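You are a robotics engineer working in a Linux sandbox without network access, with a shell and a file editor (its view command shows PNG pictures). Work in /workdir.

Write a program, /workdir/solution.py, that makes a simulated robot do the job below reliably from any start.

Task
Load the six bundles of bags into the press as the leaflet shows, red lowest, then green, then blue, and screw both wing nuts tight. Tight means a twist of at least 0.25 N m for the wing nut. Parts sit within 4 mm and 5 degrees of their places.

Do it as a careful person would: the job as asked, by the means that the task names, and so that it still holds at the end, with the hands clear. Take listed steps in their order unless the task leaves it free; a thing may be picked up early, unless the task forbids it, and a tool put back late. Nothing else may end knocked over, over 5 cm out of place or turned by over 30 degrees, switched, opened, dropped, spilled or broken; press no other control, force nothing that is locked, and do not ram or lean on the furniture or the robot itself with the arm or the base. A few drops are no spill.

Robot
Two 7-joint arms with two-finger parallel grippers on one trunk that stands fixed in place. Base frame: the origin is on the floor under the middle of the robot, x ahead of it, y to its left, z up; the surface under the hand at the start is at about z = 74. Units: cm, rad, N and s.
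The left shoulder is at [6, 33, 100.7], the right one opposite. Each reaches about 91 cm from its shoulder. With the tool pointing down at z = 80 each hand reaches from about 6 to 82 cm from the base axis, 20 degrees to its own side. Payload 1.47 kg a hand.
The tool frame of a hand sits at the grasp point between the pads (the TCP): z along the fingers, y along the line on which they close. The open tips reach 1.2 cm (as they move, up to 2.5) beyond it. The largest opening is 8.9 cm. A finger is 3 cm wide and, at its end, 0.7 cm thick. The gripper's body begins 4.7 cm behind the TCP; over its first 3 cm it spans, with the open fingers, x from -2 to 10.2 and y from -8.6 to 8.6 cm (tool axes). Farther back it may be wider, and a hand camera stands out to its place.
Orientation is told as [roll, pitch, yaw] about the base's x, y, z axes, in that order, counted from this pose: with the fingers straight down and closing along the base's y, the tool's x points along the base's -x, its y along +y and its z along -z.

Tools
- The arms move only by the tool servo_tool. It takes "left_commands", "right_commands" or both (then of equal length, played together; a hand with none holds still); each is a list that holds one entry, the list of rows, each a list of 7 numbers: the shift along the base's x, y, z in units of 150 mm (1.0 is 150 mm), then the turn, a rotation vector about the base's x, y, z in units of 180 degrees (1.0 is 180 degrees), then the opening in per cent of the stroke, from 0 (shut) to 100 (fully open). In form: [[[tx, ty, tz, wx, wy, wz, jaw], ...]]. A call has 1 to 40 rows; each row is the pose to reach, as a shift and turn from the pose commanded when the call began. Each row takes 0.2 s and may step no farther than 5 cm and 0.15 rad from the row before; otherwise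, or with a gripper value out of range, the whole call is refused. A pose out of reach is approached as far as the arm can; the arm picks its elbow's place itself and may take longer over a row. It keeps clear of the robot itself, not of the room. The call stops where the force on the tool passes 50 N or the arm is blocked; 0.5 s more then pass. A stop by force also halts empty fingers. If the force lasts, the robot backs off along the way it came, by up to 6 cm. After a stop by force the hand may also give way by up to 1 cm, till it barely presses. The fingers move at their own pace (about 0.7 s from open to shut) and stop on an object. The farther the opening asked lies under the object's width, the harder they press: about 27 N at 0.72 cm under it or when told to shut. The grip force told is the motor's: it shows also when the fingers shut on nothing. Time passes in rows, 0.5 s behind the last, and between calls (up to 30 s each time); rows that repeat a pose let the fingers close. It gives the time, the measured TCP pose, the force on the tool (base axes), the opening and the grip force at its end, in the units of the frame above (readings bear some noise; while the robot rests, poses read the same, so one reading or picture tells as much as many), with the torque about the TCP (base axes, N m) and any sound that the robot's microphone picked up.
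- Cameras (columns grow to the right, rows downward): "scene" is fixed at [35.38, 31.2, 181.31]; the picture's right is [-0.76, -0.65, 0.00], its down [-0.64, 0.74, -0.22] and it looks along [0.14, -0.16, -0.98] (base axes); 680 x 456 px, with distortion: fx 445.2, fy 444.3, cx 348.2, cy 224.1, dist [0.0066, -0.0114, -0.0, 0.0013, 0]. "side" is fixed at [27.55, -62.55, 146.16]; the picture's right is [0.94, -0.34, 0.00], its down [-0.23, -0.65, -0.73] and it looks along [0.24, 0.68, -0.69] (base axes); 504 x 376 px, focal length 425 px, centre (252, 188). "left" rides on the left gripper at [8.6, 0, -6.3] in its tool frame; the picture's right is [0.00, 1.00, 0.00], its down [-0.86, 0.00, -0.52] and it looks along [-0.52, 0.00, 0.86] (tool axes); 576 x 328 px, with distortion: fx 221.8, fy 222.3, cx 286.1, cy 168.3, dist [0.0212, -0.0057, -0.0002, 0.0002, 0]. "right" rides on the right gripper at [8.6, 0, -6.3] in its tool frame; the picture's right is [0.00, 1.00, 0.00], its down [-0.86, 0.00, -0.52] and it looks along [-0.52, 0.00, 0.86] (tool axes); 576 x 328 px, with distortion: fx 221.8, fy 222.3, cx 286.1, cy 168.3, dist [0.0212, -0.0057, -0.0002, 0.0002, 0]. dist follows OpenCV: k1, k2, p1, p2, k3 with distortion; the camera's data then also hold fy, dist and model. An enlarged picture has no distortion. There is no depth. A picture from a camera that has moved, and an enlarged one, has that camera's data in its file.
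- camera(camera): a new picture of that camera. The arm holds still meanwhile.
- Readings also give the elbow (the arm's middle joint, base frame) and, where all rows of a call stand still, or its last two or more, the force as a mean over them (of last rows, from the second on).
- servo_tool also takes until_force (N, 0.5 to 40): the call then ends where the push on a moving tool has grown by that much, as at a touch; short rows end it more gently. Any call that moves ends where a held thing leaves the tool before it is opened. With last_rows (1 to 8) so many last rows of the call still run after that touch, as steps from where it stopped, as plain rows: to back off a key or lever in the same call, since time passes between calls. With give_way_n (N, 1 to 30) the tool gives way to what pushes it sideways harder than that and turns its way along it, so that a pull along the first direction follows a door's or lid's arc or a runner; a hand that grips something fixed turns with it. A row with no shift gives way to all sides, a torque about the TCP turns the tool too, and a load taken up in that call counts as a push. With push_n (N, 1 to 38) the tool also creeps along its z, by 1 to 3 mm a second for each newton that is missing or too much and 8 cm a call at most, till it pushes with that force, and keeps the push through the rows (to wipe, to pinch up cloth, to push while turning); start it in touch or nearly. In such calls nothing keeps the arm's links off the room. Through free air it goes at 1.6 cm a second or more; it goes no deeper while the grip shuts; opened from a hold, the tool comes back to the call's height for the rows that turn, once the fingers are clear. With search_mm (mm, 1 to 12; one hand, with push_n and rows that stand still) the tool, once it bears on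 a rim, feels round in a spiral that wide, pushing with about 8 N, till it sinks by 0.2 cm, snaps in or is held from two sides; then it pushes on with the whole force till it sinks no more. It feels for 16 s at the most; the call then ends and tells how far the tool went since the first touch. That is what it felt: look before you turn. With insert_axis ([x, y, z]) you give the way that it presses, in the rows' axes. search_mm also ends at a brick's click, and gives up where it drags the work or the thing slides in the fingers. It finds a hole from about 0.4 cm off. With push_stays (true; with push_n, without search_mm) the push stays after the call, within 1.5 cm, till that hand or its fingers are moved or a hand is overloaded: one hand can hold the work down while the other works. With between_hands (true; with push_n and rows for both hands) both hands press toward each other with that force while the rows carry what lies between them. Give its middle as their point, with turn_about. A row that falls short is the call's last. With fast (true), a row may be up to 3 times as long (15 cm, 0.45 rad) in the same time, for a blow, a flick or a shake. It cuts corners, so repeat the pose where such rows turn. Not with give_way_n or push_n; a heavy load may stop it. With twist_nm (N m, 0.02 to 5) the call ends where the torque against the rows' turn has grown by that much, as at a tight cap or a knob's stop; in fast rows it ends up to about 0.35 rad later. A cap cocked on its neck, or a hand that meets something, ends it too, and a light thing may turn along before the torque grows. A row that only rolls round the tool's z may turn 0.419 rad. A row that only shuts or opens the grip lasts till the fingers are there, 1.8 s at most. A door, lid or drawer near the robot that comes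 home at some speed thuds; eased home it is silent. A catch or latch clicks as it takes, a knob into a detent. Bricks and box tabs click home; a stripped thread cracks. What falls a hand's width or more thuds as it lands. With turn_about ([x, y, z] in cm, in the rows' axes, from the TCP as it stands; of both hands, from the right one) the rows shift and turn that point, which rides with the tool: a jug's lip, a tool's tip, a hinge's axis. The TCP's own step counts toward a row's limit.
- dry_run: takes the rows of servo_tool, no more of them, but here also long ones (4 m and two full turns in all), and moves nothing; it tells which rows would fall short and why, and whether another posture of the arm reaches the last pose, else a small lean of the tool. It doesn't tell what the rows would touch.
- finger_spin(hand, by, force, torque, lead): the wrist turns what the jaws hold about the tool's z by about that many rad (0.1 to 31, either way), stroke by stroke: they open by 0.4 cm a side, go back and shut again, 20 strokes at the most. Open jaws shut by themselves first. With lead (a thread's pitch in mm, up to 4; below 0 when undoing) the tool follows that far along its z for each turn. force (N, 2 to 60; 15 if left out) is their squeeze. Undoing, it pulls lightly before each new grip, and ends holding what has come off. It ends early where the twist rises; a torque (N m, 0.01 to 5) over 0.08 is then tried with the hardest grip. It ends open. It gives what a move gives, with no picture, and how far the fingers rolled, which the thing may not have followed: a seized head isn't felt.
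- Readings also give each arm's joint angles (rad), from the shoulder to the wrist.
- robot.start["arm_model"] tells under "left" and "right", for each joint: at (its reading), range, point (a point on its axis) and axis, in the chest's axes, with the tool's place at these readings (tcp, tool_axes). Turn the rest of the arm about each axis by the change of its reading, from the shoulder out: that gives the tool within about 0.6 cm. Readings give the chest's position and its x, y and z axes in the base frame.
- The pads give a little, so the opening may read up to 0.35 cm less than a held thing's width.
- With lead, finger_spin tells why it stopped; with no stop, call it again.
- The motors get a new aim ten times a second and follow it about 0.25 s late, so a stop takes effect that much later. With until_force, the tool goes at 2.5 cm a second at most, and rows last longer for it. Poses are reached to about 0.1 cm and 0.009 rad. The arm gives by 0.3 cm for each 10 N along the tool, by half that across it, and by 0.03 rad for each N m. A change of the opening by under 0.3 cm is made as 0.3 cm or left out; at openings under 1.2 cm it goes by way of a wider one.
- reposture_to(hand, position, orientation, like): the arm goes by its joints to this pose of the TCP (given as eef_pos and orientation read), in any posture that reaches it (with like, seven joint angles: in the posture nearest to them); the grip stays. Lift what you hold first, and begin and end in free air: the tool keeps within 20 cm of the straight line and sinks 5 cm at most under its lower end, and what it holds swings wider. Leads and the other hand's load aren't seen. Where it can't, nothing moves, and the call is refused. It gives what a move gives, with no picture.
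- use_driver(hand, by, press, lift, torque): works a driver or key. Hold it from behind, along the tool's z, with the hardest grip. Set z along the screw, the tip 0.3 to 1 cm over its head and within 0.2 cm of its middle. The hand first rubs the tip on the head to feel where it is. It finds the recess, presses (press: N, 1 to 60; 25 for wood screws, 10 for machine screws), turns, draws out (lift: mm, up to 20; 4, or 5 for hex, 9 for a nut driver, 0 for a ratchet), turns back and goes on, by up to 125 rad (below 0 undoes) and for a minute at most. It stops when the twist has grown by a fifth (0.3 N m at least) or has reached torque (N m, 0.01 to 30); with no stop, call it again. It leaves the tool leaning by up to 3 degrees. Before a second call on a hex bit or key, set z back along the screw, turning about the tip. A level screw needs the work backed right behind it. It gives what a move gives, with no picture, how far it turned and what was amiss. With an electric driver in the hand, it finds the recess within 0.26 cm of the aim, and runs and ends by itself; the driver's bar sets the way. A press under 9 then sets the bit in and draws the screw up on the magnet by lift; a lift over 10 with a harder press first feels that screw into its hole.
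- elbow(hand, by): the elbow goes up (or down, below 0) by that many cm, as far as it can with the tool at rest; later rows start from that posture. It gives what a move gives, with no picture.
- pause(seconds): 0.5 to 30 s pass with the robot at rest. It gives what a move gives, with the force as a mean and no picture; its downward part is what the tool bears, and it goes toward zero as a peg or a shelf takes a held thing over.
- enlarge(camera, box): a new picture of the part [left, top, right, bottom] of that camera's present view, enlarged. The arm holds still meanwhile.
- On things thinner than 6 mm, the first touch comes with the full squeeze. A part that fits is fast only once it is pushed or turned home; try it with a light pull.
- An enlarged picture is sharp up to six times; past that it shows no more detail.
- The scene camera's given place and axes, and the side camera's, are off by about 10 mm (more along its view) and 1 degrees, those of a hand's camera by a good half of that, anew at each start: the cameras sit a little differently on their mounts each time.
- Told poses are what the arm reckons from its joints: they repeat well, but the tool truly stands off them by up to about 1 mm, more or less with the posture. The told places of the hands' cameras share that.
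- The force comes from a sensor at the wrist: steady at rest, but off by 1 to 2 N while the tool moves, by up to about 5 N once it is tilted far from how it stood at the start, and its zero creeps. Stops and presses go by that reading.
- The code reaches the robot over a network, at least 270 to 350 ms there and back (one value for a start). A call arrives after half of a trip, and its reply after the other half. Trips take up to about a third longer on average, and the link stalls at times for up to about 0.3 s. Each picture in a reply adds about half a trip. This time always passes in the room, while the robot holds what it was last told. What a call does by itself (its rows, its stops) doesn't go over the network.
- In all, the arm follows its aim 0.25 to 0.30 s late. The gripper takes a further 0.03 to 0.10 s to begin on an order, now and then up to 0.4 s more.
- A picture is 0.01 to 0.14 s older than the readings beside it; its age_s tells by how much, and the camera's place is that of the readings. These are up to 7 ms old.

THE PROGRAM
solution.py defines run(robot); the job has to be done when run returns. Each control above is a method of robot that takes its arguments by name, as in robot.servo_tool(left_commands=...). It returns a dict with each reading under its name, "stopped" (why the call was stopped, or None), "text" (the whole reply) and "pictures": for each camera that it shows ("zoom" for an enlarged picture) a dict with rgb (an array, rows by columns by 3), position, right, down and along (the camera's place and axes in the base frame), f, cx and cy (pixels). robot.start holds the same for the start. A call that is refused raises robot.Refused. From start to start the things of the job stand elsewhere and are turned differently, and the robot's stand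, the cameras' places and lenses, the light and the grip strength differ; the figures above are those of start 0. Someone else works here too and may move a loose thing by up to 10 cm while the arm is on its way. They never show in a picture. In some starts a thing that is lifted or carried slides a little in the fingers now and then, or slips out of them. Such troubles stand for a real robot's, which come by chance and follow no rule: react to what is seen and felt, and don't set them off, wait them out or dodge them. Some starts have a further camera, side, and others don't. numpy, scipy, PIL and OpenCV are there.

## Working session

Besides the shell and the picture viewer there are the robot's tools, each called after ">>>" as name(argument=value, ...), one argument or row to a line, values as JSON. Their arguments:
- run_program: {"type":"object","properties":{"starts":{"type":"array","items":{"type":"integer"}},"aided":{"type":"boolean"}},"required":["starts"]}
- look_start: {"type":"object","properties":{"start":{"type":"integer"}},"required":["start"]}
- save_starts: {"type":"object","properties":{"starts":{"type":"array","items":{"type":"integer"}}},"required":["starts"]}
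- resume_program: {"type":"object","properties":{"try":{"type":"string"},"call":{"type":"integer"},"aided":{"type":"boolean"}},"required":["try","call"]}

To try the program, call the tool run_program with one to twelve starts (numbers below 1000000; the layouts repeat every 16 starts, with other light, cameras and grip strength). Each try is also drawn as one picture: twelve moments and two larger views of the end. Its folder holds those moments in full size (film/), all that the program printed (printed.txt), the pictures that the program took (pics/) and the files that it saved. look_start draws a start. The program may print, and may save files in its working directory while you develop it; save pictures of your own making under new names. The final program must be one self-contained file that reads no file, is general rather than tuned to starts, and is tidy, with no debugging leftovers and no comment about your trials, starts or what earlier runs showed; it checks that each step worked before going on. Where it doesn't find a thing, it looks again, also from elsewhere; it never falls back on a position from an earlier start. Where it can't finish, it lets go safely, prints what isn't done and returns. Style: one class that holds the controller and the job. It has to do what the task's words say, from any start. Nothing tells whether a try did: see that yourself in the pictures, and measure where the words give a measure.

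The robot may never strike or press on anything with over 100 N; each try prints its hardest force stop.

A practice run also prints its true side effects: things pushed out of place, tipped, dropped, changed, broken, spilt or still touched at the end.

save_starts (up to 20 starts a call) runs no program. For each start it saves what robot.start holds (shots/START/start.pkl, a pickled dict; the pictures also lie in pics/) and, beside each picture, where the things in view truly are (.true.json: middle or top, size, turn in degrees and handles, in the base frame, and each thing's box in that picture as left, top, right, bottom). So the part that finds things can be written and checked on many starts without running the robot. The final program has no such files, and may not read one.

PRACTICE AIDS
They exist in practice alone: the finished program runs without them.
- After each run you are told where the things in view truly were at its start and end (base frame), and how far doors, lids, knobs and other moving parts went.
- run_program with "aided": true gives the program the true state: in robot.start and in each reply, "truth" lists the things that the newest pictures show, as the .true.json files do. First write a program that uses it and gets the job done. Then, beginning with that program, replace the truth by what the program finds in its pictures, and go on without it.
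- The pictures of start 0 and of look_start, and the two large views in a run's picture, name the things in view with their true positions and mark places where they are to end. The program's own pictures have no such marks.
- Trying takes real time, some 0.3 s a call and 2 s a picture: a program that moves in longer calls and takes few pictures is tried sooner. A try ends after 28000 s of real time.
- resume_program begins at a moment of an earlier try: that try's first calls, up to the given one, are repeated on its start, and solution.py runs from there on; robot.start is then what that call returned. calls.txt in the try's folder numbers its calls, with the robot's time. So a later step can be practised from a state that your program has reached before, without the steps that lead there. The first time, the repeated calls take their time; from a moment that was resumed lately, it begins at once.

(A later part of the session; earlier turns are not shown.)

```bash
cd /workdir; cat src/e_base.py
```

```text
# ---------------------------------------------------------------- the controller and the job

HIGH = 104.0            # the hands travel no lower than this
EASY = 5.0              # a way that costs less is neither cramped nor strained
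TIGHT = 0.36            # the twist to which the wing nuts are screwed
OVER_NUT = tip(1.9) + 0.35      # from a nut's foot up to the hand that turns it
AROUND_WINGS = 5.8      # the opening that passes a nut's wings
PATIENCE = 6000.0       # seconds
SIDES = ("left", "right")
SWINGS = {"left": (0, -0.5, -1, 0.5, 1), "right": (0, -0.6, 0.6)}       # rolls of the upper arm to choose from


class Mishap(Exception):
    """A step did not go as it should have."""


class PressLoader:
    def __init__(self, robot):
        self.robot, self.state = robot, robot.start
        self.arms = [Record(side=side, chain=joint_chain(robot.start, side), opening=OPEN, load=None, hold=None,
                            grip=None, bias=None, way=None, bed=None,
                            mount=inverse(reading(robot.start, side)) @ camera_pose(robot.start["pictures"][side]),
                            gain=colour_gain(robot.start["pictures"][side]["rgb"])) for side in SIDES]
        self.parts, self.stack, self.bed, self.mirages = [], [], None, []
        self.edges, self.clutter = None, None
        self.random, self.mishaps = np.random.default_rng(0), 0
        self.visits = 0

    # ------------------------------------------------------------ readings and plain moves

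    def pose(self, arm):
        return reading(self.state, arm.side)

    def angles(self, arm):
        return np.array(self.state[f"{arm.side}_joint angles"])

    def other(self, arm):
        return self.arms[arm is self.arms[0]]

    def gap(self, arm):
        return self.state[f"{arm.side}_finger_gap"]

    def call(self, control, **arguments):
        try:
            self.state = control(**arguments)
        except self.robot.Refused as refusal:
            raise Mishap(str(refusal)) from refusal

    def play(self, arm, steps, **options):
        """Run rows of (shift, turn, opening). Tells whether a guard among the options ended them."""
        rows = [[*(np.asarray(shift) / 15), *(np.asarray(twist) / np.pi), np.clip(100 * opening / OPEN, 0, 100)]
                for shift, twist, opening in steps]
        self.call(self.robot.servo_tool, **{f"{arm.side}_commands": [np.array(rows).tolist()]}, **options)
        arm.opening = steps[-1][2]
        if self.state["stopped"] and not options:
            raise Mishap(self.state["stopped"])
        return bool(self.state["stopped"])

    def move(self, arm, goal, pace=3.5, **options):
        start = self.pose(arm)
        shift, twist = (goal - start)[:3, 3], turn_of(goal[:3, :3] @ start[:3, :3].T)
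        count = min(38, int(max(np.linalg.norm(shift) / pace, np.linalg.norm(twist) / 0.12)) + 1)
        shares = np.r_[np.arange(1, count + 1) / count, [] if options else [1, 1]]
        return self.play(arm, [(shift * share, twist * share, arm.opening) for share in shares], **options)

    def lift(self, arm, height, **options):
        return self.move(arm, shifted(self.pose(arm), UP * height), **options)

    def set_opening(self, arm, opening):
        if abs(opening - arm.opening) > 0.01:
            self.play(arm, [(np.zeros(3), np.zeros(3), opening)] * 2)

    def look(self, arm, at=None, zoom=1.0):
        """A view from the arm's camera, enlarged around a point if one is given."""
        hand = self.pose(arm)
        blockers = [(gripper(round(self.gap(arm), 1)).in_view, hand)]
        if at is None:
            return make_view(self.robot.camera(camera=arm.side)["pictures"][arm.side], hand @ arm.mount, arm.gain, blockers)
        whole = self.robot.start["pictures"][arm.side]
        size = np.array(whole["rgb"].shape[1::-1])
        middle = project(Record(pose=hand @ arm.mount, focal=whole["f"], centre=size / 2), at)
        corner = np.clip(middle - size / zoom / 2, 0, size - size / zoom)
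        box = np.r_[corner, corner + size / zoom].astype(int).tolist()
        return make_view(self.robot.enlarge(camera=arm.side, box=box)["pictures"]["zoom"], hand @ arm.mount, arm.gain, blockers)

    # ------------------------------------------------------------ keeping clear

    def things(self, *but):
        """The shapes and poses of the parts whose places are known, except those in a hand or named."""
        but = [*but, *(arm.load for arm in self.arms)]
        return [(KINDS[part.name].shape, part.pose) for part in self.parts if part not in but]

    def room_around(self, points):
        """How far the points are from the walls and from the clutter."""
        room = (self.edges[:3, 3] - points @ self.edges[:3, :3].T).min(-1)
        if self.clutter is None:
            return room
        cubes = np.moveaxis(points - (*ROOM_LOW, TABLE), -1, 0)
        return np.minimum(room, ndimage.map_coordinates(self.clutter, cubes, order=1, mode="nearest"))

    def clearances(self, shape, pose, things):
        """How far a shape stays from the table, from the room, and from each of the things that are near."""
        points, middle = apply(pose, shape.points), apply(pose, shape.middle)
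        found = [points[:, 2].min() - TABLE, self.room_around(points).min()]
        for other, place in things:
            back = inverse(place)
            if distances(other, apply(back, middle[None]))[0] < shape.radius + 2:
                ours, theirs = apply(back, points), apply(inverse(pose) @ place, other.points)
                found.append(min(distances(other, ours[near_box(other, ours, 2.5)]).min(initial=9),
                                 distances(shape, theirs[near_box(shape, theirs, 2.5)]).min(initial=9)))
        return np.array(found)

    def arm_clearance(self, arm, path, things):
        """How far the arm's links stay from the room and the things, at each posture of a path."""
        balls = arm_balls(arm.chain, path)
        room = np.minimum(self.room_around(balls), balls[..., 2] - TABLE)
        for shape, pose in things:
            local = apply(inverse(pose), balls)
            near = near_box(shape, local, 12)
            room[near] = np.minimum(room[near], distances(shape, local[near]))
        return (room - BALLS[:, 4]).min(1)

    def hand_risk(self, hand, opening, things):
        """A cost for how near the hand comes to anything at this pose; infinite if too near. The tips may brush the table."""
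        shapes = gripper(round(opening, 1))
        body = self.clearances(shapes.body, hand, things)
        if body.min() < 0.45:
            return np.inf
        fingers = self.clearances(shapes.fingers, hand, things)
        if fingers[0] < -0.1 or fingers[1:].min() < 0.04:
            return np.inf
        return 2 * np.maximum(0, 0.7 - fingers[1:]).sum() + np.maximum(0, 2 - body).sum()

    # ------------------------------------------------------------ planning ways

    def cheapest(self, options):
        """Of (least cost, function that works out a plan), the plan that is about the cheapest; None if none is good.

        After mishaps the choice is loosened, so that the same one isn't met again and again.
        """
        best, least = None, np.inf
        extras = self.random.random(len(options)) * min(4, max(0, self.mishaps - 1))
        for number in np.argsort(extras + [bound for bound, _ in options]):
            bound, work_out = options[number]
            if not bound + extras[number] + 0.5 < least:
                break
            plan = work_out()
            if plan.cost + extras[number] < least:
                best, least = plan, plan.cost + extras[number]
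        return best

    def follow(self, arm, angles, waypoints, counts):
        """The postures that the servo will pass on its way through the poses, for many ways at once."""
        path, arrived = [angles], np.ones(len(angles), bool)
        for start, end, count in zip(waypoints, waypoints[1:], counts):
            twist = turn_of(end[:, :3, :3] @ start[:, :3, :3].transpose(0, 2, 1))
            for share in np.arange(1, count + 1) / count:
                goals = start + share * (end - start)
                goals[:, :3, :3] = Rotation.from_rotvec(share * twist).as_matrix() @ start[:, :3, :3]
                angles, there = pursue(arm.chain, angles, goals, 3)
                path.append(angles)
                arrived &= there
        path = np.stack(path, 1)
        jerk = np.abs(np.diff(path, axis=1)).max((1, 2))
        cost = strain(arm.chain, path).max(1) + 5 * np.maximum(0, jerk - 0.2)
        return path, np.where(arrived, cost, np.inf)

    def descents(self, arm, goals, rise, asides):
        """For each goal, ways down to it from travelling height: the postures along them and their costs."""
        inward = (arm.chain.points[0] - goals[:, :3, 3]) * (1, 1, 0)
        inward /= np.linalg.norm(inward, axis=1)[:, None]
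        hovers = goals.copy()
        hovers[:, 2, 3] += rise
        lookouts = hovers.copy()
        lookouts[:, :3, 3] += asides
        variants = list(product(SWINGS[arm.side], (0, 4, 9, 14)))
        paths, costs = np.zeros((len(goals), len(variants), 13, 7)), np.full((len(goals), len(variants)), np.inf)
        which, variant = np.nonzero(postures(arm.chain, goals)[1][:, None] & np.ones(len(variants), bool))
        if len(which):
            swings, pulls = np.array(variants)[variant].T
            highs = lookouts[which]
            highs[:, :3, 3] += pulls[:, None] * inward[which]
            highs[:, 2, 3] = np.maximum(highs[:, 2, 3], HIGH)
            angles, reached = postures(arm.chain, highs, swings)
            path, cost = self.follow(arm, angles, [highs, lookouts[which], hovers[which], goals[which]], (5, 2, 5))
            paths[which, variant], costs[which, variant] = path, np.where(reached, cost + 0.04 * pulls, np.inf)
        return paths, costs

    def way_finder(self, arm, goals, rise, opening, things, load=None, asides=0):
        """The least costs that the goals may have, and a function that gives a goal's true cost and clear way."""
        _, first, index = np.unique(goals.reshape(-1, 16).round(2) + 0.0, axis=0, return_index=True, return_inverse=True)
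        goals, asides, index = goals[first], (np.zeros((len(goals), 3)) + asides)[first], index.ravel()
        paths, costs = self.descents(arm, goals, rise, asides)
        berth = self.berth(self.other(arm))

        def risk_along(hands):
            worst = 0
            for hand in hands:
                worst = max(worst, self.hand_risk(hand, opening, things)) if worst < np.inf else worst
            return worst

        @lru_cache(None)
        def clear_way(number, grip):
            best, goal = Record(cost=np.inf), goals[number]
            risk = self.hand_risk(goal, opening, things) if np.linalg.norm((goal[:3, 3] - berth)[:2]) > 25 else np.inf
            if risk < np.inf:
                risk += risk_along(shifted(goal, UP * height) for height in np.linspace(0, rise, int(rise / 2) + 1)[1:])
            for variant in np.argsort(costs[number]):
                cost, path = costs[number, variant] + risk, paths[number, variant]
                if not cost < best.cost:
                    break
                room = self.arm_clearance(arm, path, things).min()
                cost += 0.5 * max(0, 4 - room)
                if room > 1.2 and cost < best.cost:
                    hands = forward(arm.chain, path[:6])[0]
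                    cost += risk_along(hands[::-1])
                    if cost < best.cost and (load is None or all(
                            self.clearances(load, hand @ np.reshape(grip, (4, 4)), things).min() > 0.8 for hand in hands)):
                        best = Record(cost=cost, path=path, high=hands[0], goal=goal, rise=rise, aside=asides[number])
            return best

        def way(number, grip=UPRIGHT):
            return clear_way(index[number], tuple(grip.ravel().round(2)))

        return costs.min(1)[index], way

    def hand_room(self, arm, path):
        """How far the hand and its load stay from everything, the other hand too, at each posture of a path."""
        things, shapes, room = self.things(), gripper(round(self.gap(arm), 1)), []
        other = self.pose(self.other(arm))[:3, 3]
        for hand in forward(arm.chain, path)[0]:
            carried = [(KINDS[arm.load.name].shape, hand @ arm.grip)] if arm.load else []
            room.append(min(np.linalg.norm(hand[:3, 3] - other) - 20, *(self.clearances(shape, pose, things).min()
                            for shape, pose in [(shapes.fingers, hand), (shapes.body, hand), *carried])))
        return np.array(room)

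    def travel(self, arm, end):
        """Go by the joints to a posture at travelling height, by way of another if the direct way isn't clear."""
        start, things = self.angles(arm), self.things()
        middle, random = (start + end) / 2, self.random
        vias = start + random.uniform(0, 1, (400, 1)) * (end - start) + random.normal(0, 0.25, (400, 7)) * (1, 1, 1, 1, 0, 1, 0)
        vias = np.r_[[middle], vias[np.isfinite(strain(arm.chain, vias))]]
        paths = np.concatenate([np.linspace(start, vias, 12, axis=1), np.linspace(vias, end, 12, axis=1)[:, 1:]], 1)
        room = self.arm_clearance(arm, paths.reshape(-1, 7), things).reshape(paths.shape[:2])
        lack = np.maximum(0, np.minimum(2.5, np.linspace(room[0, 0], room[0, -1], 23)) - room)
        sunk = room.min(1) < min(1.2, room[0, 0] - 0.1, room[0, -1] - 0.1)
        costs = np.linalg.norm(np.diff(paths, axis=1)[..., :6], axis=2).sum(1) + lack.max(1) + 10 * sunk
        costs[0] -= 0.7
        needed = min(2, self.hand_room(arm, np.array([start, end])).min() - 0.3)
        for number in np.argsort(costs)[:40]:
            if room[number].min() > min(1.2, room[0, 0] - 0.5) and self.hand_room(arm, paths[number]).min() > needed:
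                for station in [vias[number], end] if number else [end]:
                    self.swing_to(arm, station)
                return
        raise Mishap("there is no clear way")

    def swing_to(self, arm, end):
        """Move the joints evenly, in pieces that are short enough for the hand's way to be nearly straight."""
        path = np.linspace(self.angles(arm), end, 9)
        hands = forward(arm.chain, path)[0]
        points = hands[:, :3, 3]
        if (np.linalg.norm(points - np.linspace(points[0], points[-1], 9), axis=1).max() > 14
                or points[:, 2].min() < points[[0, -1], 2].min() - 3):
            self.swing_to(arm, path[4])
        try:
            self.call(self.robot.reposture_to, hand=arm.side, position=points[-1].tolist(),
                      orientation=roll_pitch_yaw(hands[-1]).tolist(), like=end.tolist())
        except Mishap:
            if not arm.load:
                raise
            any(self.move(arm, hand, until_force=8) for hand in forward(arm.chain, np.linspace(self.angles(arm), end, 7)[1:])[0])
        if self.state["stopped"]:
            raise Mishap(self.state["stopped"])

    def travel_to_any(self, arm, goals, costs):
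        """Go to the cheapest of these poses that the arm can take up in the clear. Tells whether there was one."""
        ways, things = [], self.things()
        for swing in SWINGS[arm.side]:
            angles, reached = postures(arm.chain, np.array(goals), swing)
            room = self.arm_clearance(arm, angles, things)
            cost = costs + strain(arm.chain, angles) + 0.5 * np.maximum(0, 4 - room)
            ways += [(cost[n], angles[n], goals[n]) for n in np.flatnonzero(reached & (room > 1.5) & np.isfinite(cost))]
        clear = (angles for _, angles, goal in sorted(ways, key=lambda way: way[0])
                 if self.clearances(gripper(OPEN).body, goal, things).min() > 2.5)
        for angles in islice(clear, 3):
            with suppress(Mishap):
                self.travel(arm, angles)
                return True
        return False

    def berth(self, arm, share=1.0):
        return np.array([30, arm.chain.points[0, 1] * share, 110])

    def park(self, arm):
        if np.linalg.norm((self.pose(arm)[:3, 3] - self.berth(arm))[:2]) > 12:
            shares = np.array([1.15, 1, 0.85, 0.7])
            self.travel_to_any(arm, [frame(self.berth(arm, share), tool_axes(0)) for share in shares], -3 * shares)

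    # ------------------------------------------------------------ getting to know the cell

    def face(self, arm, point, distance, variety=0.0):
        """Have the camera look from travelling height, as straight down on the point as it can. Tells whether it does."""
        out = bearing(point - arm.chain.points[0])
        goals, costs = [], []
        for side, lean in product(np.arange(-3, 4) * 30 * DEG, np.array([15, 31, 45, 58]) * DEG):
            axes = tool_axes(out + side, lean)
            sight = axes @ arm.mount[:3, 2]
            goal = frame(point + sight * distance / sight[2] - axes @ arm.mount[:3, 3], axes)
            goals.append(shifted(goal, UP * max(0, HIGH + 1 - goal[2, 3])))
            costs.append(3 * np.arccos(-sight[2]) + 0.3 * abs(side) + variety * self.random.random())
        self.park(self.other(arm))
        self.set_opening(arm, OPEN)
        return self.travel_to_any(arm, goals, np.array(costs))

    def views_of(self, arm, point, distance, variety=0.0):
        return [self.look(arm)] if self.face(arm, point, distance, variety) else []

    def calibrate(self, arm, views):
        """Find how the camera sits on the hand from views of the bed, and put the views right."""
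        shape = KINDS["bed"].shape
        marks = np.array([(x, y, 2) for x in (-10, 10) for y in (-5, 5)] + [(x, 0, ROD_TOP) for x in (-ROD, ROD)])
        hands = [view.pose @ inverse(arm.mount) for view in views]
        for doubt in (1.0, 0.4):
            seen, near = [], self.bed.pose[:3, 3]
            for view, hand in zip(views, hands):
                for _, guess in spot([view], "bed", TABLE, near - 4, near + 4)[:1]:
                    found = fit([view], shape, guess, doubt * np.array([0.5, 0.5, 1, DEG, DEG, 2.5 * DEG]), searches=(1, 0.5, 0.2))
                    if found.support > 0.7 and found.points > 600:
                        local = inverse(view.pose) @ found.pose
                        seen.append((hand @ arm.mount, local, (25 / np.linalg.norm(local[:3, 3])) ** 2))
            if len(seen) < 3:
                raise Mishap("the bed can't be measured")

            def changed(x):
                return frame(x[:3], turn(x[3:6])), self.bed.pose @ flat(x[6], x[7], 0, x[8])

            def misses(x):
                change, bed = changed(x)
                pairs = [(camera @ change @ local, weight) for camera, local, weight in seen]
                return np.r_[np.concatenate([weight * (apply(pose, marks * np.sign(pose[:3, 0] @ bed[:3, 0]) ** np.array([1, 1, 0]))
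                                                       - apply(bed, marks)).ravel() for pose, weight in pairs]), 0.03 * x[:3], 2 * x[3:6]]

            change, self.bed.pose = changed(least_squares(misses, np.zeros(9), loss="soft_l1", f_scale=0.1).x)
            arm.mount, arm.bed = arm.mount @ change, self.bed.pose
            for view, hand in zip(views, hands):
                view.pose = hand @ arm.mount

    def first_look(self, arm):
        """Find the bed and calibrate the arm's camera on it."""
        shoulder, views = arm.chain.points[0], []
        for x, share in ((50, 0.55), (68, 0.1), (68, 0.8)):
            views += self.views_of(arm, np.array([x, shoulder[1] * share, TABLE]), 47)
            beds = spot(views, "bed", TABLE, (25, -70), (100, 70))
            if self.bed is None and beds and beds[0][0] > 0.55:
                self.bed = Record(name="bed", pose=beds[0][1], seat=UPRIGHT)
                self.parts, self.stack = [self.bed], [self.bed]
            if self.bed:
                break
        else:
            raise Mishap("the press bed is nowhere to be seen")
        out = self.bed.pose[:3, 3] - shoulder
        place = shoulder + heading(bearing(out)) * min(np.hypot(*out[:2]), 61)
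        for side in np.array([-140, -50, 50, 140]) * DEG:
            if self.travel_to_any(arm, [frame((*place[:2], HIGH), tool_axes(bearing(out) + side))], np.zeros(1)):
                views.append(self.look(arm))
        self.calibrate(arm, views)
        return views

    def survey(self):
        """Calibrate both cameras, and learn where the walls, the parts and all other things are."""
        pictures = self.robot.start["pictures"].values()
        self.edges = table_edges([make_view(each, camera_pose(each), colour_gain(each["rgb"])) for each in pictures], TABLE)
        self.edges[:, 3] -= 4
        views = []
        for arm, inner in zip(self.arms, (1, 2)):
            views += self.first_look(arm)
            self.edges[inner] = table_edges(views, TABLE)[inner]
            outer = np.sign(arm.chain.points[0, 1]) * min(self.edges[inner, 3] - 11, 42)
            for x, y in ((74, 0.3 * outer), (79, outer)):
                views += self.views_of(arm, np.array([x, y, TABLE]), 40)
        self.edges = table_edges(views, TABLE)
        for name in KINDS:
            self.take_stock(name, views)
        views += self.search(self.bed.pose[:3, 3])
        self.clutter = clutter_field(views, self.things(), self.edges, TABLE)
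        return True

    def resting(self, name, pose, views, things):
        """Fit a part that rests near this pose to the better of the two nearest views; None if none shows the place.

        One that fits badly and touches something may be propped up on it.
        """
        shape = KINDS[name].shape
        points = apply(pose, shape.points[::5])
        views = [view for view in views if in_sight(view, points, [*view.blockers, *things]).mean() > 0.3]
        views.sort(key=lambda view: np.linalg.norm(view.pose[:3, 3] - points.mean(0)))
        yaw = (0.01 if is_round(name, lies(pose)) else 3 if shape.radius > 4 else 10) * DEG
        fits = [(fit([view], shape, guess, [0.35, 0.35, 0.05, 0.2 * DEG, 0.2 * DEG, yaw], blockers=things), view)
                for view, guess in product(views[:2], likely_rests(name, pose))]
        best, view = max(fits, key=lambda each: each[0].support * each[0].points ** 0.3, default=(None, None))
        if best and 0.2 < best.support < 0.8 and self.clearances(shape, best.pose, things)[1:].min() < 0.5:
            tilt = min(12 * DEG, 0.7 / shape.radius)
            for _ in range(2):
                propped = fit([view], shape, best.pose, [0.5, 0.5, 0.5, tilt, tilt, yaw], blockers=things, searches=(1, 0.5, 0.2))
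                if propped.support > best.support + 0.08 and abs(self.clearances(shape, propped.pose, things).min()) < 0.6:
                    best = propped
        return best

    def missing(self, name):
        return KINDS[name].count - sum(part.name == name for part in self.parts)

    def perches(self):
        """The tops of the known parts: their heights, each with two corners of its area."""
        corners = [apply(pose, hull) for shape, pose in self.things() for hull in shape.hulls]
        return {(round(each[:, 2].max(), 1), tuple(each.min(0).round() - 1), tuple(each.max(0).round() + 1))
                for each in corners if np.ptp(each, axis=0)[:2].max() > 8 and np.ptp(each, axis=0)[2] > 0.38}

    def take_stock(self, name, views, on_top=False):
        """Add the missing parts of this kind that the views show, on the table or on top of other parts."""
        shape, things, found = KINDS[name].shape, self.things(), []
        floors = self.perches() if on_top else [(TABLE + z, (18, -75), (100, 70)) for z in (0, PEG)[:1 + (name == "washer")]]
        strips = [part.pose for part in self.parts if part.name == "strip" and name == "washer" and not on_top]
        for (floor, low, high), lying in product(floors, {False, name in ON_ITS_SIDE}) if self.missing(name) else ():
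            for score, guess in spot(views, name, floor, low, high, lying, things, on_top):
                if score > 0.4 and all((floor > TABLE) == beside(KINDS["strip"].shape, strip, guess[:3, 3], 0) for strip in strips):
                    seen = self.resting(name, guess, views, things)
                    if seen and score * seen.support ** 2 > 0.4:
                        found.append((score * seen.support ** 2, seen.pose))
        for _, pose in sorted(found, key=lambda each: -each[0]):
            if self.missing(name) and all(np.linalg.norm(apply(pose, shape.middle) - apply(part.pose, shape.middle)) > 2.5
                                          for part in self.parts + self.mirages if part.name == name):
                self.parts.append(Record(name=name, pose=pose, seat=None, moves=0, misses=0, tight=False))

    def gone(self, part, view):
        """Whether the view shows bare table where the part was."""
        shape = KINDS[part.name].shape
        points = apply(part.pose, shape.middle + 0.7 * (shape.points - shape.middle))
        return sampled(view.masks["bare"], project(view, points)[None]).mean() > (0.75 if part.name == "nut" else 0.4)

    def search(self, near):
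        """Look for the missing parts, first around a point and then from ever farther places. Gives the views."""
        near, views = np.r_[near[:2], TABLE], []
        places = level_grid((38, -48), (80, 45), TABLE, 20).reshape(-1, 3)
        places = places[np.argsort(np.linalg.norm(places - near, axis=1))]
        for number, point in enumerate([near, near, *places]):
            if not any(self.missing(layer.name) for layer in LAYERS):
                break
            arms = sorted(self.arms, key=lambda arm: np.linalg.norm(arm.chain.points[0] - point))
            for view in self.views_of(arms[number == 1], point, 38, variety=min(number, 2)):
                views.append(view)
                self.parts = [part for part in self.parts if part not in self.loose() or not self.gone(part, view)]
                for name in KINDS:
                    self.take_stock(name, [view])
        for layer in LAYERS if views else ():
            self.take_stock(layer.name, views, on_top=True)
        self.mirages = [part for part in self.mirages if not self.missing(part.name)]
        return views
```

```bash
cd /workdir; cat src/f_plan.py
```

```text
    # ------------------------------------------------------------ choosing what to carry, how and where

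    def loose(self, name=None):
        return [part for part in self.parts if part.seat is None and part.name != "strip" and name in (None, part.name)]

    def table_places(self, part):
        """A few free places on the table, handy for both arms, where the part may wait."""
        shape, things, places, chosen = KINDS[part.name].shape, self.things(part), [], []
        rest = ON_ITS_SIDE[part.name] @ flat(0, 0, 0, roll_of(part.pose)) if lies(part.pose) else UPRIGHT
        later = sum(self.things_when_due(part), [])
        handy, along = self.bed.pose[:3, 3] - (14, 0, 0), bearing(self.bed.pose[:3, 0])
        points = level_grid((30, -40), (66, 50), TABLE, 3).reshape(-1, 3)
        for point in points[np.argsort(np.linalg.norm(points - handy, axis=1))]:
            if len(chosen) < 3 and all(np.linalg.norm(point - other) > 11 for other in chosen + [part.pose[:3, 3]]):
                here = []
                for angle in np.arange(8) * np.pi / 4:
                    pose = flat(*point, along + angle) @ rest
                    if pose[0, 2] > -0.3 and self.clearances(shape, pose, things)[1:].min() > 2.2:
                        here.append(Record(pose=pose, seat=None, threaded=False, rise=HOVER,
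                                           cost=0.05 * np.linalg.norm(point - handy) + abs(np.sin(angle))))
                if here and self.pick_cost(part.name, here[0].pose, later, EASY) < EASY:
                    chosen.append(point)
                    places += here
        return places

    def asides(self, arm, name, goals):
        """How far beside the rods a load has to hover so that the camera sees their tips past it."""
        cameras = goals[:, :3, :3] @ arm.mount[:3, 3]
        away = -(cameras + 0.5 * goals[:, :3, 0]) * (1, 1, 0)
        if name not in LET_GO:
            across = self.bed.pose[:3, 1]
            away = np.outer((away - 2 * heading(bearing(self.bed.pose[:3, 3] - arm.chain.points[0]))) @ across, across)
        away /= np.linalg.norm(away, axis=1)[:, None] + 1e-9
        needed = 1.55 * (KINDS[name].shape.size[1] / 2 + 1) + 0.4 * (cameras * away).sum(1)
        return away * np.maximum(needed, 0)[:, None]

    def carrying_options(self, arm, part, places):
        """Every way for this arm to bring the part to one of the places: (least cost, function that works it out)."""
        shape, things = KINDS[part.name].shape, self.things(part)
        if arm.load is part:
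            how, grips, bounds = arm.hold, [arm.grip], np.zeros(1)
        else:
            how = hold_for(part.name, part.pose)
            hands, costs = grasps(part.name, part.pose)
            bounds, pick = self.way_finder(arm, hands, how.rise, how.width + 1.2, things)
            grips, bounds = [inverse(hand) @ part.pose for hand in hands], bounds + costs
        pairs = [(number, place, place.pose @ inverse(grips[number]))
                 for number in np.flatnonzero(np.isfinite(bounds)) for place in places]
        pairs = [pair for pair in pairs if pair[2][2, 2] < 0.1]
        if not pairs:
            return []
        goals = np.array([goal for _, _, goal in pairs])
        put_bounds, put = self.way_finder(arm, goals, places[0].rise, how.width + 0.6, things, shape,
                                          self.asides(arm, part.name, goals) * places[0].threaded)
        poor_sight = 3 * np.maximum(0, goals[:, 2, :3] @ arm.mount[:3, 2] + 0.82) * (places[0].seat is not None)

        def work_out(pair):
            number, place, _ = pairs[pair]
            plan = Record(arm=arm, part=part, hold=how, grip=grips[number], place=place, cost=place.cost + poor_sight[pair])
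            if arm.load is not part:
                plan.pick = pick(number)
                plan.cost += costs[number] + plan.pick.cost
            if plan.cost < np.inf:
                plan.put = put(pair, plan.grip)
                plan.cost += plan.put.cost
            return plan

        return [(bounds[number] + place.cost + poor_sight[pair] + put_bounds[pair], partial(work_out, pair))
                for pair, (number, place, _) in enumerate(pairs)]

    def best_plan(self, parts, places):
        """The best way to bring one of the parts to one of the places; None if there is none."""
        options = []
        for part, arm in product(parts, self.arms):
            strays = [(KINDS[other.name].shape, other.pose) for other in self.loose() if other is not part]
            free = [place for place in places if self.clearances(KINDS[part.name].shape, place.pose, strays)[2:].min(initial=9) > 0]
            if all(each.load is None for each in self.arms) or arm.load is part:
                options += self.carrying_options(arm, part, free)
        return self.cheapest(options)

    def pick_cost(self, name, pose, things, limit=np.inf):
        """How hard it would be to pick a part at this pose from among these things; it stops at an easy way."""
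        how, best = hold_for(name, pose), np.inf
        hands, _ = grasps(name, pose)
        for arm in sorted(self.arms, key=lambda arm: np.linalg.norm(arm.chain.points[0] - pose[:3, 3])):
            bounds, way = self.way_finder(arm, hands, how.rise, how.width + 1.2, things)
            for number in np.argsort(bounds):
                if bounds[number] < min(best, limit):
                    best = min(best, way(number).cost)
                if best < EASY:
                    return best
        return best

    def things_when_due(self, part):
        """What will stand about when the part is due: the things beside the press, and the stack so far."""
        names = [layer.name for layer in LAYERS]
        due = len(names) - 1 - names[::-1].index(part.name)
        gone = [other for other in self.loose() if other.name not in names[due:]]
        stack = [(KINDS[layer.name].shape, self.bed.pose @ seat) for layer in LAYERS[:due] for seat in layer.seats]
        return self.things(part, *gone, *self.stack[1:]), stack

    def slides(self, part):
        """Shifts along the table after which the part can be picked up, or slid on to where it can.

        Each comes with the loose parts that are in its way.
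        """
        shape, others = KINDS[part.name].shape, [other for other in self.loose() if other is not part]
        fixed = self.things(part, *others)
        home, found = bearing(self.bed.pose[:3, 3] * (0, 1, 0) - part.pose[:3, 3]), []

        def room(things, legs, first):
            corners = np.cumsum([np.zeros(3), *legs], 0)
            steps = np.concatenate([np.linspace(a, b, int(np.linalg.norm(b - a)) + 1) for a, b in zip(corners, corners[1:])])
            rooms = [self.clearances(shape, shifted(part.pose, step), things)[first:].min(initial=9) for step in steps]
            return min(rooms) - min(0.6, rooms[0] - 0.1), rooms[-1]

        ways = [[length * heading(home + angle * DEG)]
                for length, angle in [(0, 0), *product((2.5, 5, 8, 12, 16), range(-100, 101, 25))]]
        ways += [[aside * heading(angle * DEG), length * heading(np.pi)]
                 for aside, angle, length in product((4, 8, 12, 16), (-90, -70, 70, 90), (10, 16))]
        for legs in ways:
            if room(fixed, legs, 1)[0] > 0:
                rooms = [room([(KINDS[other.name].shape, other.pose)], legs, 2) for other in others]
                blockers = [other for other, (under_way, at_end) in zip(others, rooms) if under_way < 0 or at_end < 1.2]
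                found.append((np.linalg.norm(legs, axis=1).sum() + 10 * len(legs) + 15 * len(blockers), legs, blockers))
        for _, legs, blockers in sorted(found, key=lambda each: each[0]):
            end, things = shifted(part.pose, sum(legs)), self.things(part, *blockers)
            doubts = (0, -12 * DEG, 12 * DEG) if legs[0].any() and not is_round(part.name, lies(end)) else (0,)
            if all(self.pick_cost(part.name, turned(end, UP * doubt, end[:3, 3]), things, EASY) < EASY for doubt in doubts):
                yield legs[0], blockers

    def dragging_plan(self, part, shift):
        """How to slide a part, under the fingertips or, if it has no flat top, between them; None if there is no way."""
        shape, things = KINDS[part.name].shape, self.things(part)
        pinch = lies(part.pose) or part.name == "nut"
        point = apply(part.pose, shape.middle)
        point[2] = floor_under(part.name, part.pose) + (0.1 if pinch else shape.size[2])
        opening = 2 * shape.radius + 0.6 if pinch else 2.4 if "bundle" in part.name else 0
        sides, leans = np.array(list(product(np.arange(16) * np.pi / 8, np.array([-35, -20, 0, 20, 35, 45, 53]) * DEG))).T
        hands = np.array([fingertips_on(point, tool_axes(bearing(part.pose[:3, 0]) + side, lean), min(opening, 2.4))
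                          for side, lean in zip(sides, leans)])
        askew = 1.5 * np.abs(np.sin(2 * sides)) * pinch

        def work_out(arm, way, number):
            press = way(number)
            if press.cost == np.inf:
                return press
            end = shifted(press.goal, shift)
            waypoints = [pose[None] for pose in (press.goal, end, shifted(end, UP * HOVER), press.high)]
            (path,), (cost,) = self.follow(arm, press.path[-1:], waypoints, (6, 3, 5))
            cost += askew[number] + press.cost + max(self.hand_risk(hand, opening, things) for hand in forward(arm.chain, path)[0])
            return Record(arm=arm, part=part, press=press, shift=shift, opening=opening, pinch=pinch,
                          cost=cost if self.arm_clearance(arm, path, things).min() > 1.2 else np.inf)

        options = []
        for arm in self.arms:
            bounds, way = self.way_finder(arm, hands, HOVER, opening, things)
            options += [(bound, partial(work_out, arm, way, number)) for number, bound in enumerate(bounds + askew)]
        return self.cheapest(options)

    def make_way(self, part, waiting=()):
        """Set the part aside, slide it, or do so with a part that is in its way. Tells whether anything was done."""
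        part.moves += 1
        effort = self.pick_cost(part.name, part.pose, self.things(part))
        plan = self.best_plan([part], self.table_places(part)) if effort < np.inf else None
        for shift, blockers in islice(self.slides(part), 0 if plan and effort < EASY + self.mishaps else 4):
            if blockers:
                if len(waiting) < 2 and blockers[0] not in waiting and self.make_way(blockers[0], (*waiting, part)):
                    return True
            elif shift.any() and (drag := self.dragging_plan(part, shift)):
                self.drag(drag)
                return True
        if plan:
            self.carry(plan)
        return bool(plan)

    def free_seats(self, layer):
        return [seat for seat in layer.seats if not any(np.allclose(part.seat[:3, 3], seat[:3, 3]) for part in self.stack)]

    def places_in(self, layer):
        """The free seats of a layer, at every turn that fits. `release` is where the hand lets go, in the bed's frame."""
        turns, threaded, places = 18 if layer.name in LET_GO else 2, "bundle" not in layer.name, []
        for seat, number in product(self.free_seats(layer), range(turns)):
            seat = seat @ flat(0, 0, 0, 2 * np.pi * number / turns)
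            release = shifted(seat, UP * (LET_GO.get(layer.name, seat[2, 3]) - seat[2, 3]))
            places.append(Record(pose=self.bed.pose @ release, seat=seat, release=release, threaded=threaded, cost=0.0,
                                 rise=ROD_TOP + 2.5 - release[2, 3] if threaded else HOVER))
        return places

    def bring(self, parts, places):
        """Carry one of the parts to one of the places, or else do something that makes this easier."""
        plan = self.best_plan(parts, places)
        if plan and (plan.cost < 2 * EASY or plan.part.moves > 1):
            return self.carry(plan)
        if not any(self.make_way(part) for part in ([plan.part] if plan else sorted(parts, key=lambda part: part.moves))):
            if not plan:
                raise Mishap(f"there is no way to fetch a {parts[0].name}")
            self.carry(plan)
```

```bash
cd /workdir; cat src/g_carry.py
```

```text
    # ------------------------------------------------------------ picking up and putting down

    def feel(self, arm, goal, pace=0.5):
        """Go toward the goal till the hand is there or bears on something. Gives how far above it the hand ends."""
        self.move(arm, goal, pace, until_force=2.5)
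        self.check_hold(arm)
        return self.pose(arm)[2, 3] - goal[2, 3]

    def holds(self, arm):
        return arm.load is not None and self.gap(arm) > arm.hold.width - 0.6 and self.state[f"{arm.side}_grip_force"] > 1.0

    def check_hold(self, arm):
        if arm.load and not self.holds(arm):
            raise Mishap(f"the {arm.load.name} is not in the fingers")

    def look_at(self, arm, part):
        shape = KINDS[part.name].shape
        pose = self.pose(arm) @ arm.grip if arm.load is part else part.pose
        return self.look(arm, apply(pose, shape.middle), 2) if shape.radius < 4 else self.look(arm)

    def measure_resting(self, arm, part):
        """Measure a loose part afresh, unless the fingers hide it. Gives its change of pose."""
        view = self.look_at(arm, part)
        seen = self.resting(part.name, part.pose, [view], self.things(part))
        if not seen:
            return np.eye(4)
        if seen.support < 0.68:
            self.parts.remove(part)
            for on_top in (False, True):
                self.take_stock(part.name, [view], on_top)
            self.mirages.append(part)
            raise Mishap(f"the {part.name} is not as it was")
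        change, part.pose = seen.pose @ inverse(part.pose), seen.pose
        if change[2, 2] < np.cos(WING_DOWN / 2):
            raise Mishap(f"the {part.name} has rolled")
        return change

    def measure_grip(self, arm, view, doubt):
        """See how the load sits in the fingers."""
        hand, shape = self.pose(arm), KINDS[arm.load.name].shape
        spread = np.array([0.5, 0.1, 0.4, DEG, 6 * DEG, DEG])
        for wider in (1, 3):
            seen = fit([view], shape, hand @ shifted(arm.grip, arm.bias), doubt * spread * wider ** np.array([1, 0, 1, 0, 1, 0]), hand[:3, :3])
            if seen.support > 0.6:
                arm.grip = shifted(inverse(hand) @ seen.pose, -arm.bias)
                return
        raise Mishap(f"the {arm.load.name} can't be made out in the fingers")

    def allow_for_squeeze(self, arm):
        """A squeezed part looks smaller and so farther off: learn by how much, while its height is still known."""
        hand, middle = self.pose(arm), KINDS[arm.load.name].shape.middle
        self.measure_grip(arm, self.look_at(arm, arm.load), 0.5)
        sight = apply(arm.grip, middle) - arm.mount[:3, 3]
        error = (apply(hand @ arm.grip, middle) - apply(arm.load.pose, middle))[2]
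        arm.bias = sight * np.clip(error / min(hand[2, :3] @ sight, -3), -0.03, 0.06)
        arm.grip = shifted(arm.grip, -arm.bias)

    def measure_bed(self, arm, view, place):
        """Where the bed is for this arm: by the rods, or else by the tray that the place lies in, which has some play."""
        base = self.bed if place.threaded else next(part for part in self.stack[::-1] if "bundle" not in part.name)
        blockers = self.things(base) + [(KINDS[arm.load.name].shape, self.pose(arm) @ arm.grip)]
        shape, spread = KINDS[base.name].shape, [0.24, 0.24, 0.12, 0.2 * DEG, 0.2 * DEG, 0.9 * DEG]
        if place.threaded:
            shape, spread = ROD_ENDS, [0.2, 0.2, 0.02, 0.02 * DEG, 0.02 * DEG, 0.4 * DEG]
        for wider in (1, 3):
            seen = fit([view], shape, arm.bed @ base.seat, np.multiply(spread, (wider, wider, 1, 1, 1, wider)), blockers=blockers)
            near = apart(seen.pose, arm.bed @ base.seat, shape) < 0.6
            if seen.points > (50 if near else 300) and seen.support > (0.48 if near else 0.8):
                if base is self.bed:
                    arm.bed = seen.pose
                return seen.pose @ inverse(base.seat)
        return arm.bed

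    def descend(self, arm, way, opening):
        """Take the empty hand along a way till it hovers over the goal."""
        self.park(self.other(arm))
        self.set_opening(arm, opening)
        self.travel(arm, way.path[0])
        arm.way = way
        self.move(arm, shifted(way.goal, UP * way.rise))

    def approach(self, arm, part, way, opening):
        """Hover over a resting part and measure it afresh. Gives the way's goal, put right for that."""
        self.descend(arm, way, opening)
        goal = self.measure_resting(arm, part) @ way.goal
        self.move(arm, shifted(goal, UP * way.rise))
        return goal

    def withdraw(self, arm):
        """Go straight up, and back to where the arm's way began."""
        if arm.way:
            height = arm.way.goal[2, 3] + arm.way.rise - self.pose(arm)[2, 3]
            if height > 0.5:
                self.lift(arm, height, pace=1.5)
            self.move(arm, arm.way.high)
            arm.way = None

    def pick(self, plan):
        arm, part = plan.arm, plan.part
        goal = self.approach(arm, part, plan.pick, plan.hold.width + 1.2)
        left, before = self.feel(arm, goal), part.pose
        self.measure_resting(arm, part)
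        if left > 0.3 or apart(before, part.pose, KINDS[part.name].shape) > 0.8:
            raise Mishap(f"the fingers don't fit around the {part.name}")
        self.mirages = []
        arm.load, arm.hold, arm.grip, arm.bias = part, plan.hold, inverse(self.pose(arm)) @ part.pose, np.zeros(3)
        self.set_opening(arm, plan.hold.width - plan.hold.squeeze)
        self.check_hold(arm)
        if part.name == "buffer":
            self.allow_for_squeeze(arm)
        self.lift(arm, 3, pace=0.7)
        self.withdraw(arm)
        self.check_hold(arm)

    def see_load(self, plan, doubt):
        """Check that the load sits in the fingers as planned. Gives the view."""
        view = self.look_at(plan.arm, plan.part)
        self.measure_grip(plan.arm, view, doubt)
        if apart(plan.arm.grip, plan.grip, KINDS[plan.part.name].shape) > 0.8:
            raise Mishap(f"the {plan.part.name} has shifted in the fingers")
        return view

    def wrench(self, arm):
        """The force on the hand and, in N cm, the torque about the upright through the bed's middle."""
        force, torque = (np.array(self.state[f"{arm.side}_ft_{which}"]) for which in ("force", "torque"))
        return np.r_[force, 100 * torque[2] + np.cross((self.pose(arm) - arm.bed)[:3, 3], force)[2]]

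    def eased(self, arm, aim, unloaded):
        """The aim for a plate on the rods, moved away from where they press on the sides of its holes."""
        *force, torque = self.wrench(arm) - unloaded
        along, across, _ = force @ arm.bed[:3, :3]
        pushes = np.array([along, (across + torque / ROD) / 2, (across - torque / ROD) / 2])
        along, one, two = 0.1 * np.tanh(pushes / 0.7) + pushes / 70
        say("ease", pushes.round(1))
        return shifted(turned(aim, UP * (one - two) / (2 * ROD), arm.bed[:3, 3]), arm.bed[:3, :2] @ (along, (one + two) / 2))

    def sink(self, arm, aim, beyond, ledges):
        """Go down till the load bears on something, slowly near the ledges. Gives how far above the aim it ends."""
        start = self.pose(arm)
        heights = [start[2, 3] - aim[2, 3]] * 2
        while heights[-1] > -beyond:
            ahead = [heights[-1] - ledge - 0.4 for ledge in (*ledges, 0) if heights[-1] > ledge - 0.6 or ledge == 0]
            heights.append(max(-beyond, heights[-1] - np.clip(min(ahead), 0.12, 3)))
        twist = turn_of(aim[:3, :3] @ start[:3, :3].T)
        self.play(arm, [((aim - start)[:3, 3] + UP * height, twist, arm.opening) for height in heights[1:]], until_force=2.5)
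        self.check_hold(arm)
        return self.pose(arm)[2, 3] - aim[2, 3]

    def lower(self, arm, goal, place):
        """Lower the load to its place. Where it catches, lift it a little and try again a hair aside."""
        ledges = [top - place.release[2, 3] for top in (ROD_TOP, SHOULDER) if top > place.release[2, 3]] if place.threaded else []
        slack, beyond = (0.4, 0.1) if place.threaded else (0.12, 0.6) if place.seat is not None else (0.5, 0.8)
        aim, centre, caught, tries, unloaded = goal, goal, np.inf, 0, self.wrench(arm)
        while (height := self.sink(arm, aim, beyond, ledges)) > slack + min(0.15, 0.04 * tries):
            say("height", round(height, 2))
            if height < caught - 0.8:
                centre, caught, tries = aim, height, 0
            tries += 1
            if tries > 12:
                arm.load.misses += 1
                raise Mishap(f"the {arm.load.name} does not go down to its place")
            on_rods = len(ledges) == 2 and height < ledges[0] - 1.5
            aim = shifted(centre, (0.14 if on_rods else 0.095 * np.sqrt(tries)) * heading(2.4 * tries))
            self.move(arm, shifted(aim, UP * (height + 0.55)), pace=0.3)
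            if on_rods and np.abs((self.wrench(arm) - unloaded) / (1, 1, np.inf, ROD)).max() > 0.7:
                aim = centre = self.eased(arm, aim, unloaded)
        say("height", round(height, 2))

    def deliver(self, plan):
        arm, part, way, place = plan.arm, plan.part, plan.put, plan.place
        self.park(self.other(arm))
        self.travel(arm, way.path[0])
        self.check_hold(arm)
        self.see_load(plan, 1.0)
        arm.way, goal = way, place.pose @ inverse(arm.grip)
        self.move(arm, shifted(goal, UP * way.rise + way.aside))
        if place.seat is not None:
            bed = self.measure_bed(arm, self.see_load(plan, 0.6), place)
            goal = bed @ place.release @ inverse(arm.grip)
            self.move(arm, shifted(goal, UP * way.rise), pace=2)
        self.lower(arm, goal, place)
        part.pose, part.misses, arm.load = place.pose, 0, None
        self.set_opening(arm, arm.hold.width + 0.6)
        self.lift(arm, 2, pace=0.7)
        self.lift(arm, way.rise - 2, pace=2)
        if place.seat is not None:
            self.check_seat(arm, part, place, bed)
        self.withdraw(arm)

    def check_seat(self, arm, part, place, bed):
        """Count the part as loaded if it is seen in its seat. The beam may rock, and the rings with it."""
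        shape, rocking = KINDS[part.name].shape, part.name in LET_GO
        seat = bed @ (place.release if part.name == "nut" else place.seat)
        spread = [0.2, 0.2, 0.4 if rocking else 0.15, 1.5 * DEG, 1.5 * DEG, (0.01 if is_round(part.name) else 8 if rocking else 2) * DEG]
        for attempt in range(3):
            if attempt:
                self.withdraw(arm)
                self.face(arm, seat[:3, 3], 22, variety=attempt)
            view = self.look(arm, apply(seat, shape.middle), 2 + attempt) if rocking else self.look(arm)
            seen = fit([view], shape, seat, spread, blockers=self.things(part))
            if seen.support > 0.55 and seen.points > 40:
                break
        else:
            self.parts.remove(part)
            raise Mishap(f"the {part.name} can't be made out in its seat")
        offset = apply(seen.pose, shape.middle) - apply(seat, shape.middle)
        change = turn_of(seen.pose[:3, :3] @ seat[:3, :3].T)
        askew = np.linalg.norm(change[:2] if rocking else change)
        say("seat", part.name, round(seen.support, 2), seen.points, offset.round(2), round(askew / DEG, 1))
        limits = (0.45, 1.1, 12 * DEG) if rocking else (0.4, 0.6, 7 * DEG) if place.threaded else (0.28, 0.15, 2.2 * DEG)
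        part.pose = self.bed.pose @ inverse(bed) @ seen.pose
        if (np.array([np.hypot(*offset[:2]), offset[2], askew]) > limits).any():
            raise Mishap(f"the {part.name} is not in its seat")
        part.seat = place.seat
        self.stack.append(part)

    def carry(self, plan):
        if plan.arm.load is None:
            self.pick(plan)
        self.deliver(plan)

    def drag(self, plan):
        arm, part = plan.arm, plan.part
        goal = self.approach(arm, part, plan.press, plan.opening)
        if not plan.pinch:
            if 0.2 < self.feel(arm, shifted(goal, -UP * 0.8)) < 1.4:
                self.move(arm, shifted(self.pose(arm), plan.shift), pace=0.5, push_n=4, insert_axis=[0, 0, -1])
        elif self.feel(arm, goal) < 0.5:
            self.set_opening(arm, 0.6)
            self.lift(arm, 0.25)
            self.move(arm, shifted(self.pose(arm), plan.shift), pace=0.5, until_force=6)
            self.set_opening(arm, plan.opening)
        self.withdraw(arm)
        self.parts.remove(part)
        self.search(part.pose[:3, 3] + plan.shift)
        if any(np.linalg.norm((other.pose - part.pose)[:3, 3]) < 0.5 * np.linalg.norm(plan.shift) for other in self.loose(part.name)):
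            raise Mishap(f"the {part.name} did not slide along")

    def recover(self):
        """After a mishap: get the hands clear, and find out what is held and where the loose parts now are."""
        self.state = self.robot.pause(seconds=1.0)
        arm = max(self.arms, key=lambda arm: (arm.way is not None, arm.load is not None, self.pose(arm)[0, 3]))
        near = self.pose(arm)[:3, 3]
        if arm.load and not self.holds(arm):
            self.parts.remove(arm.load)
            arm.load = None
            self.set_opening(arm, arm.hold.width + 0.6)
        self.withdraw(arm)
        if not arm.load:
            self.search(near)
```

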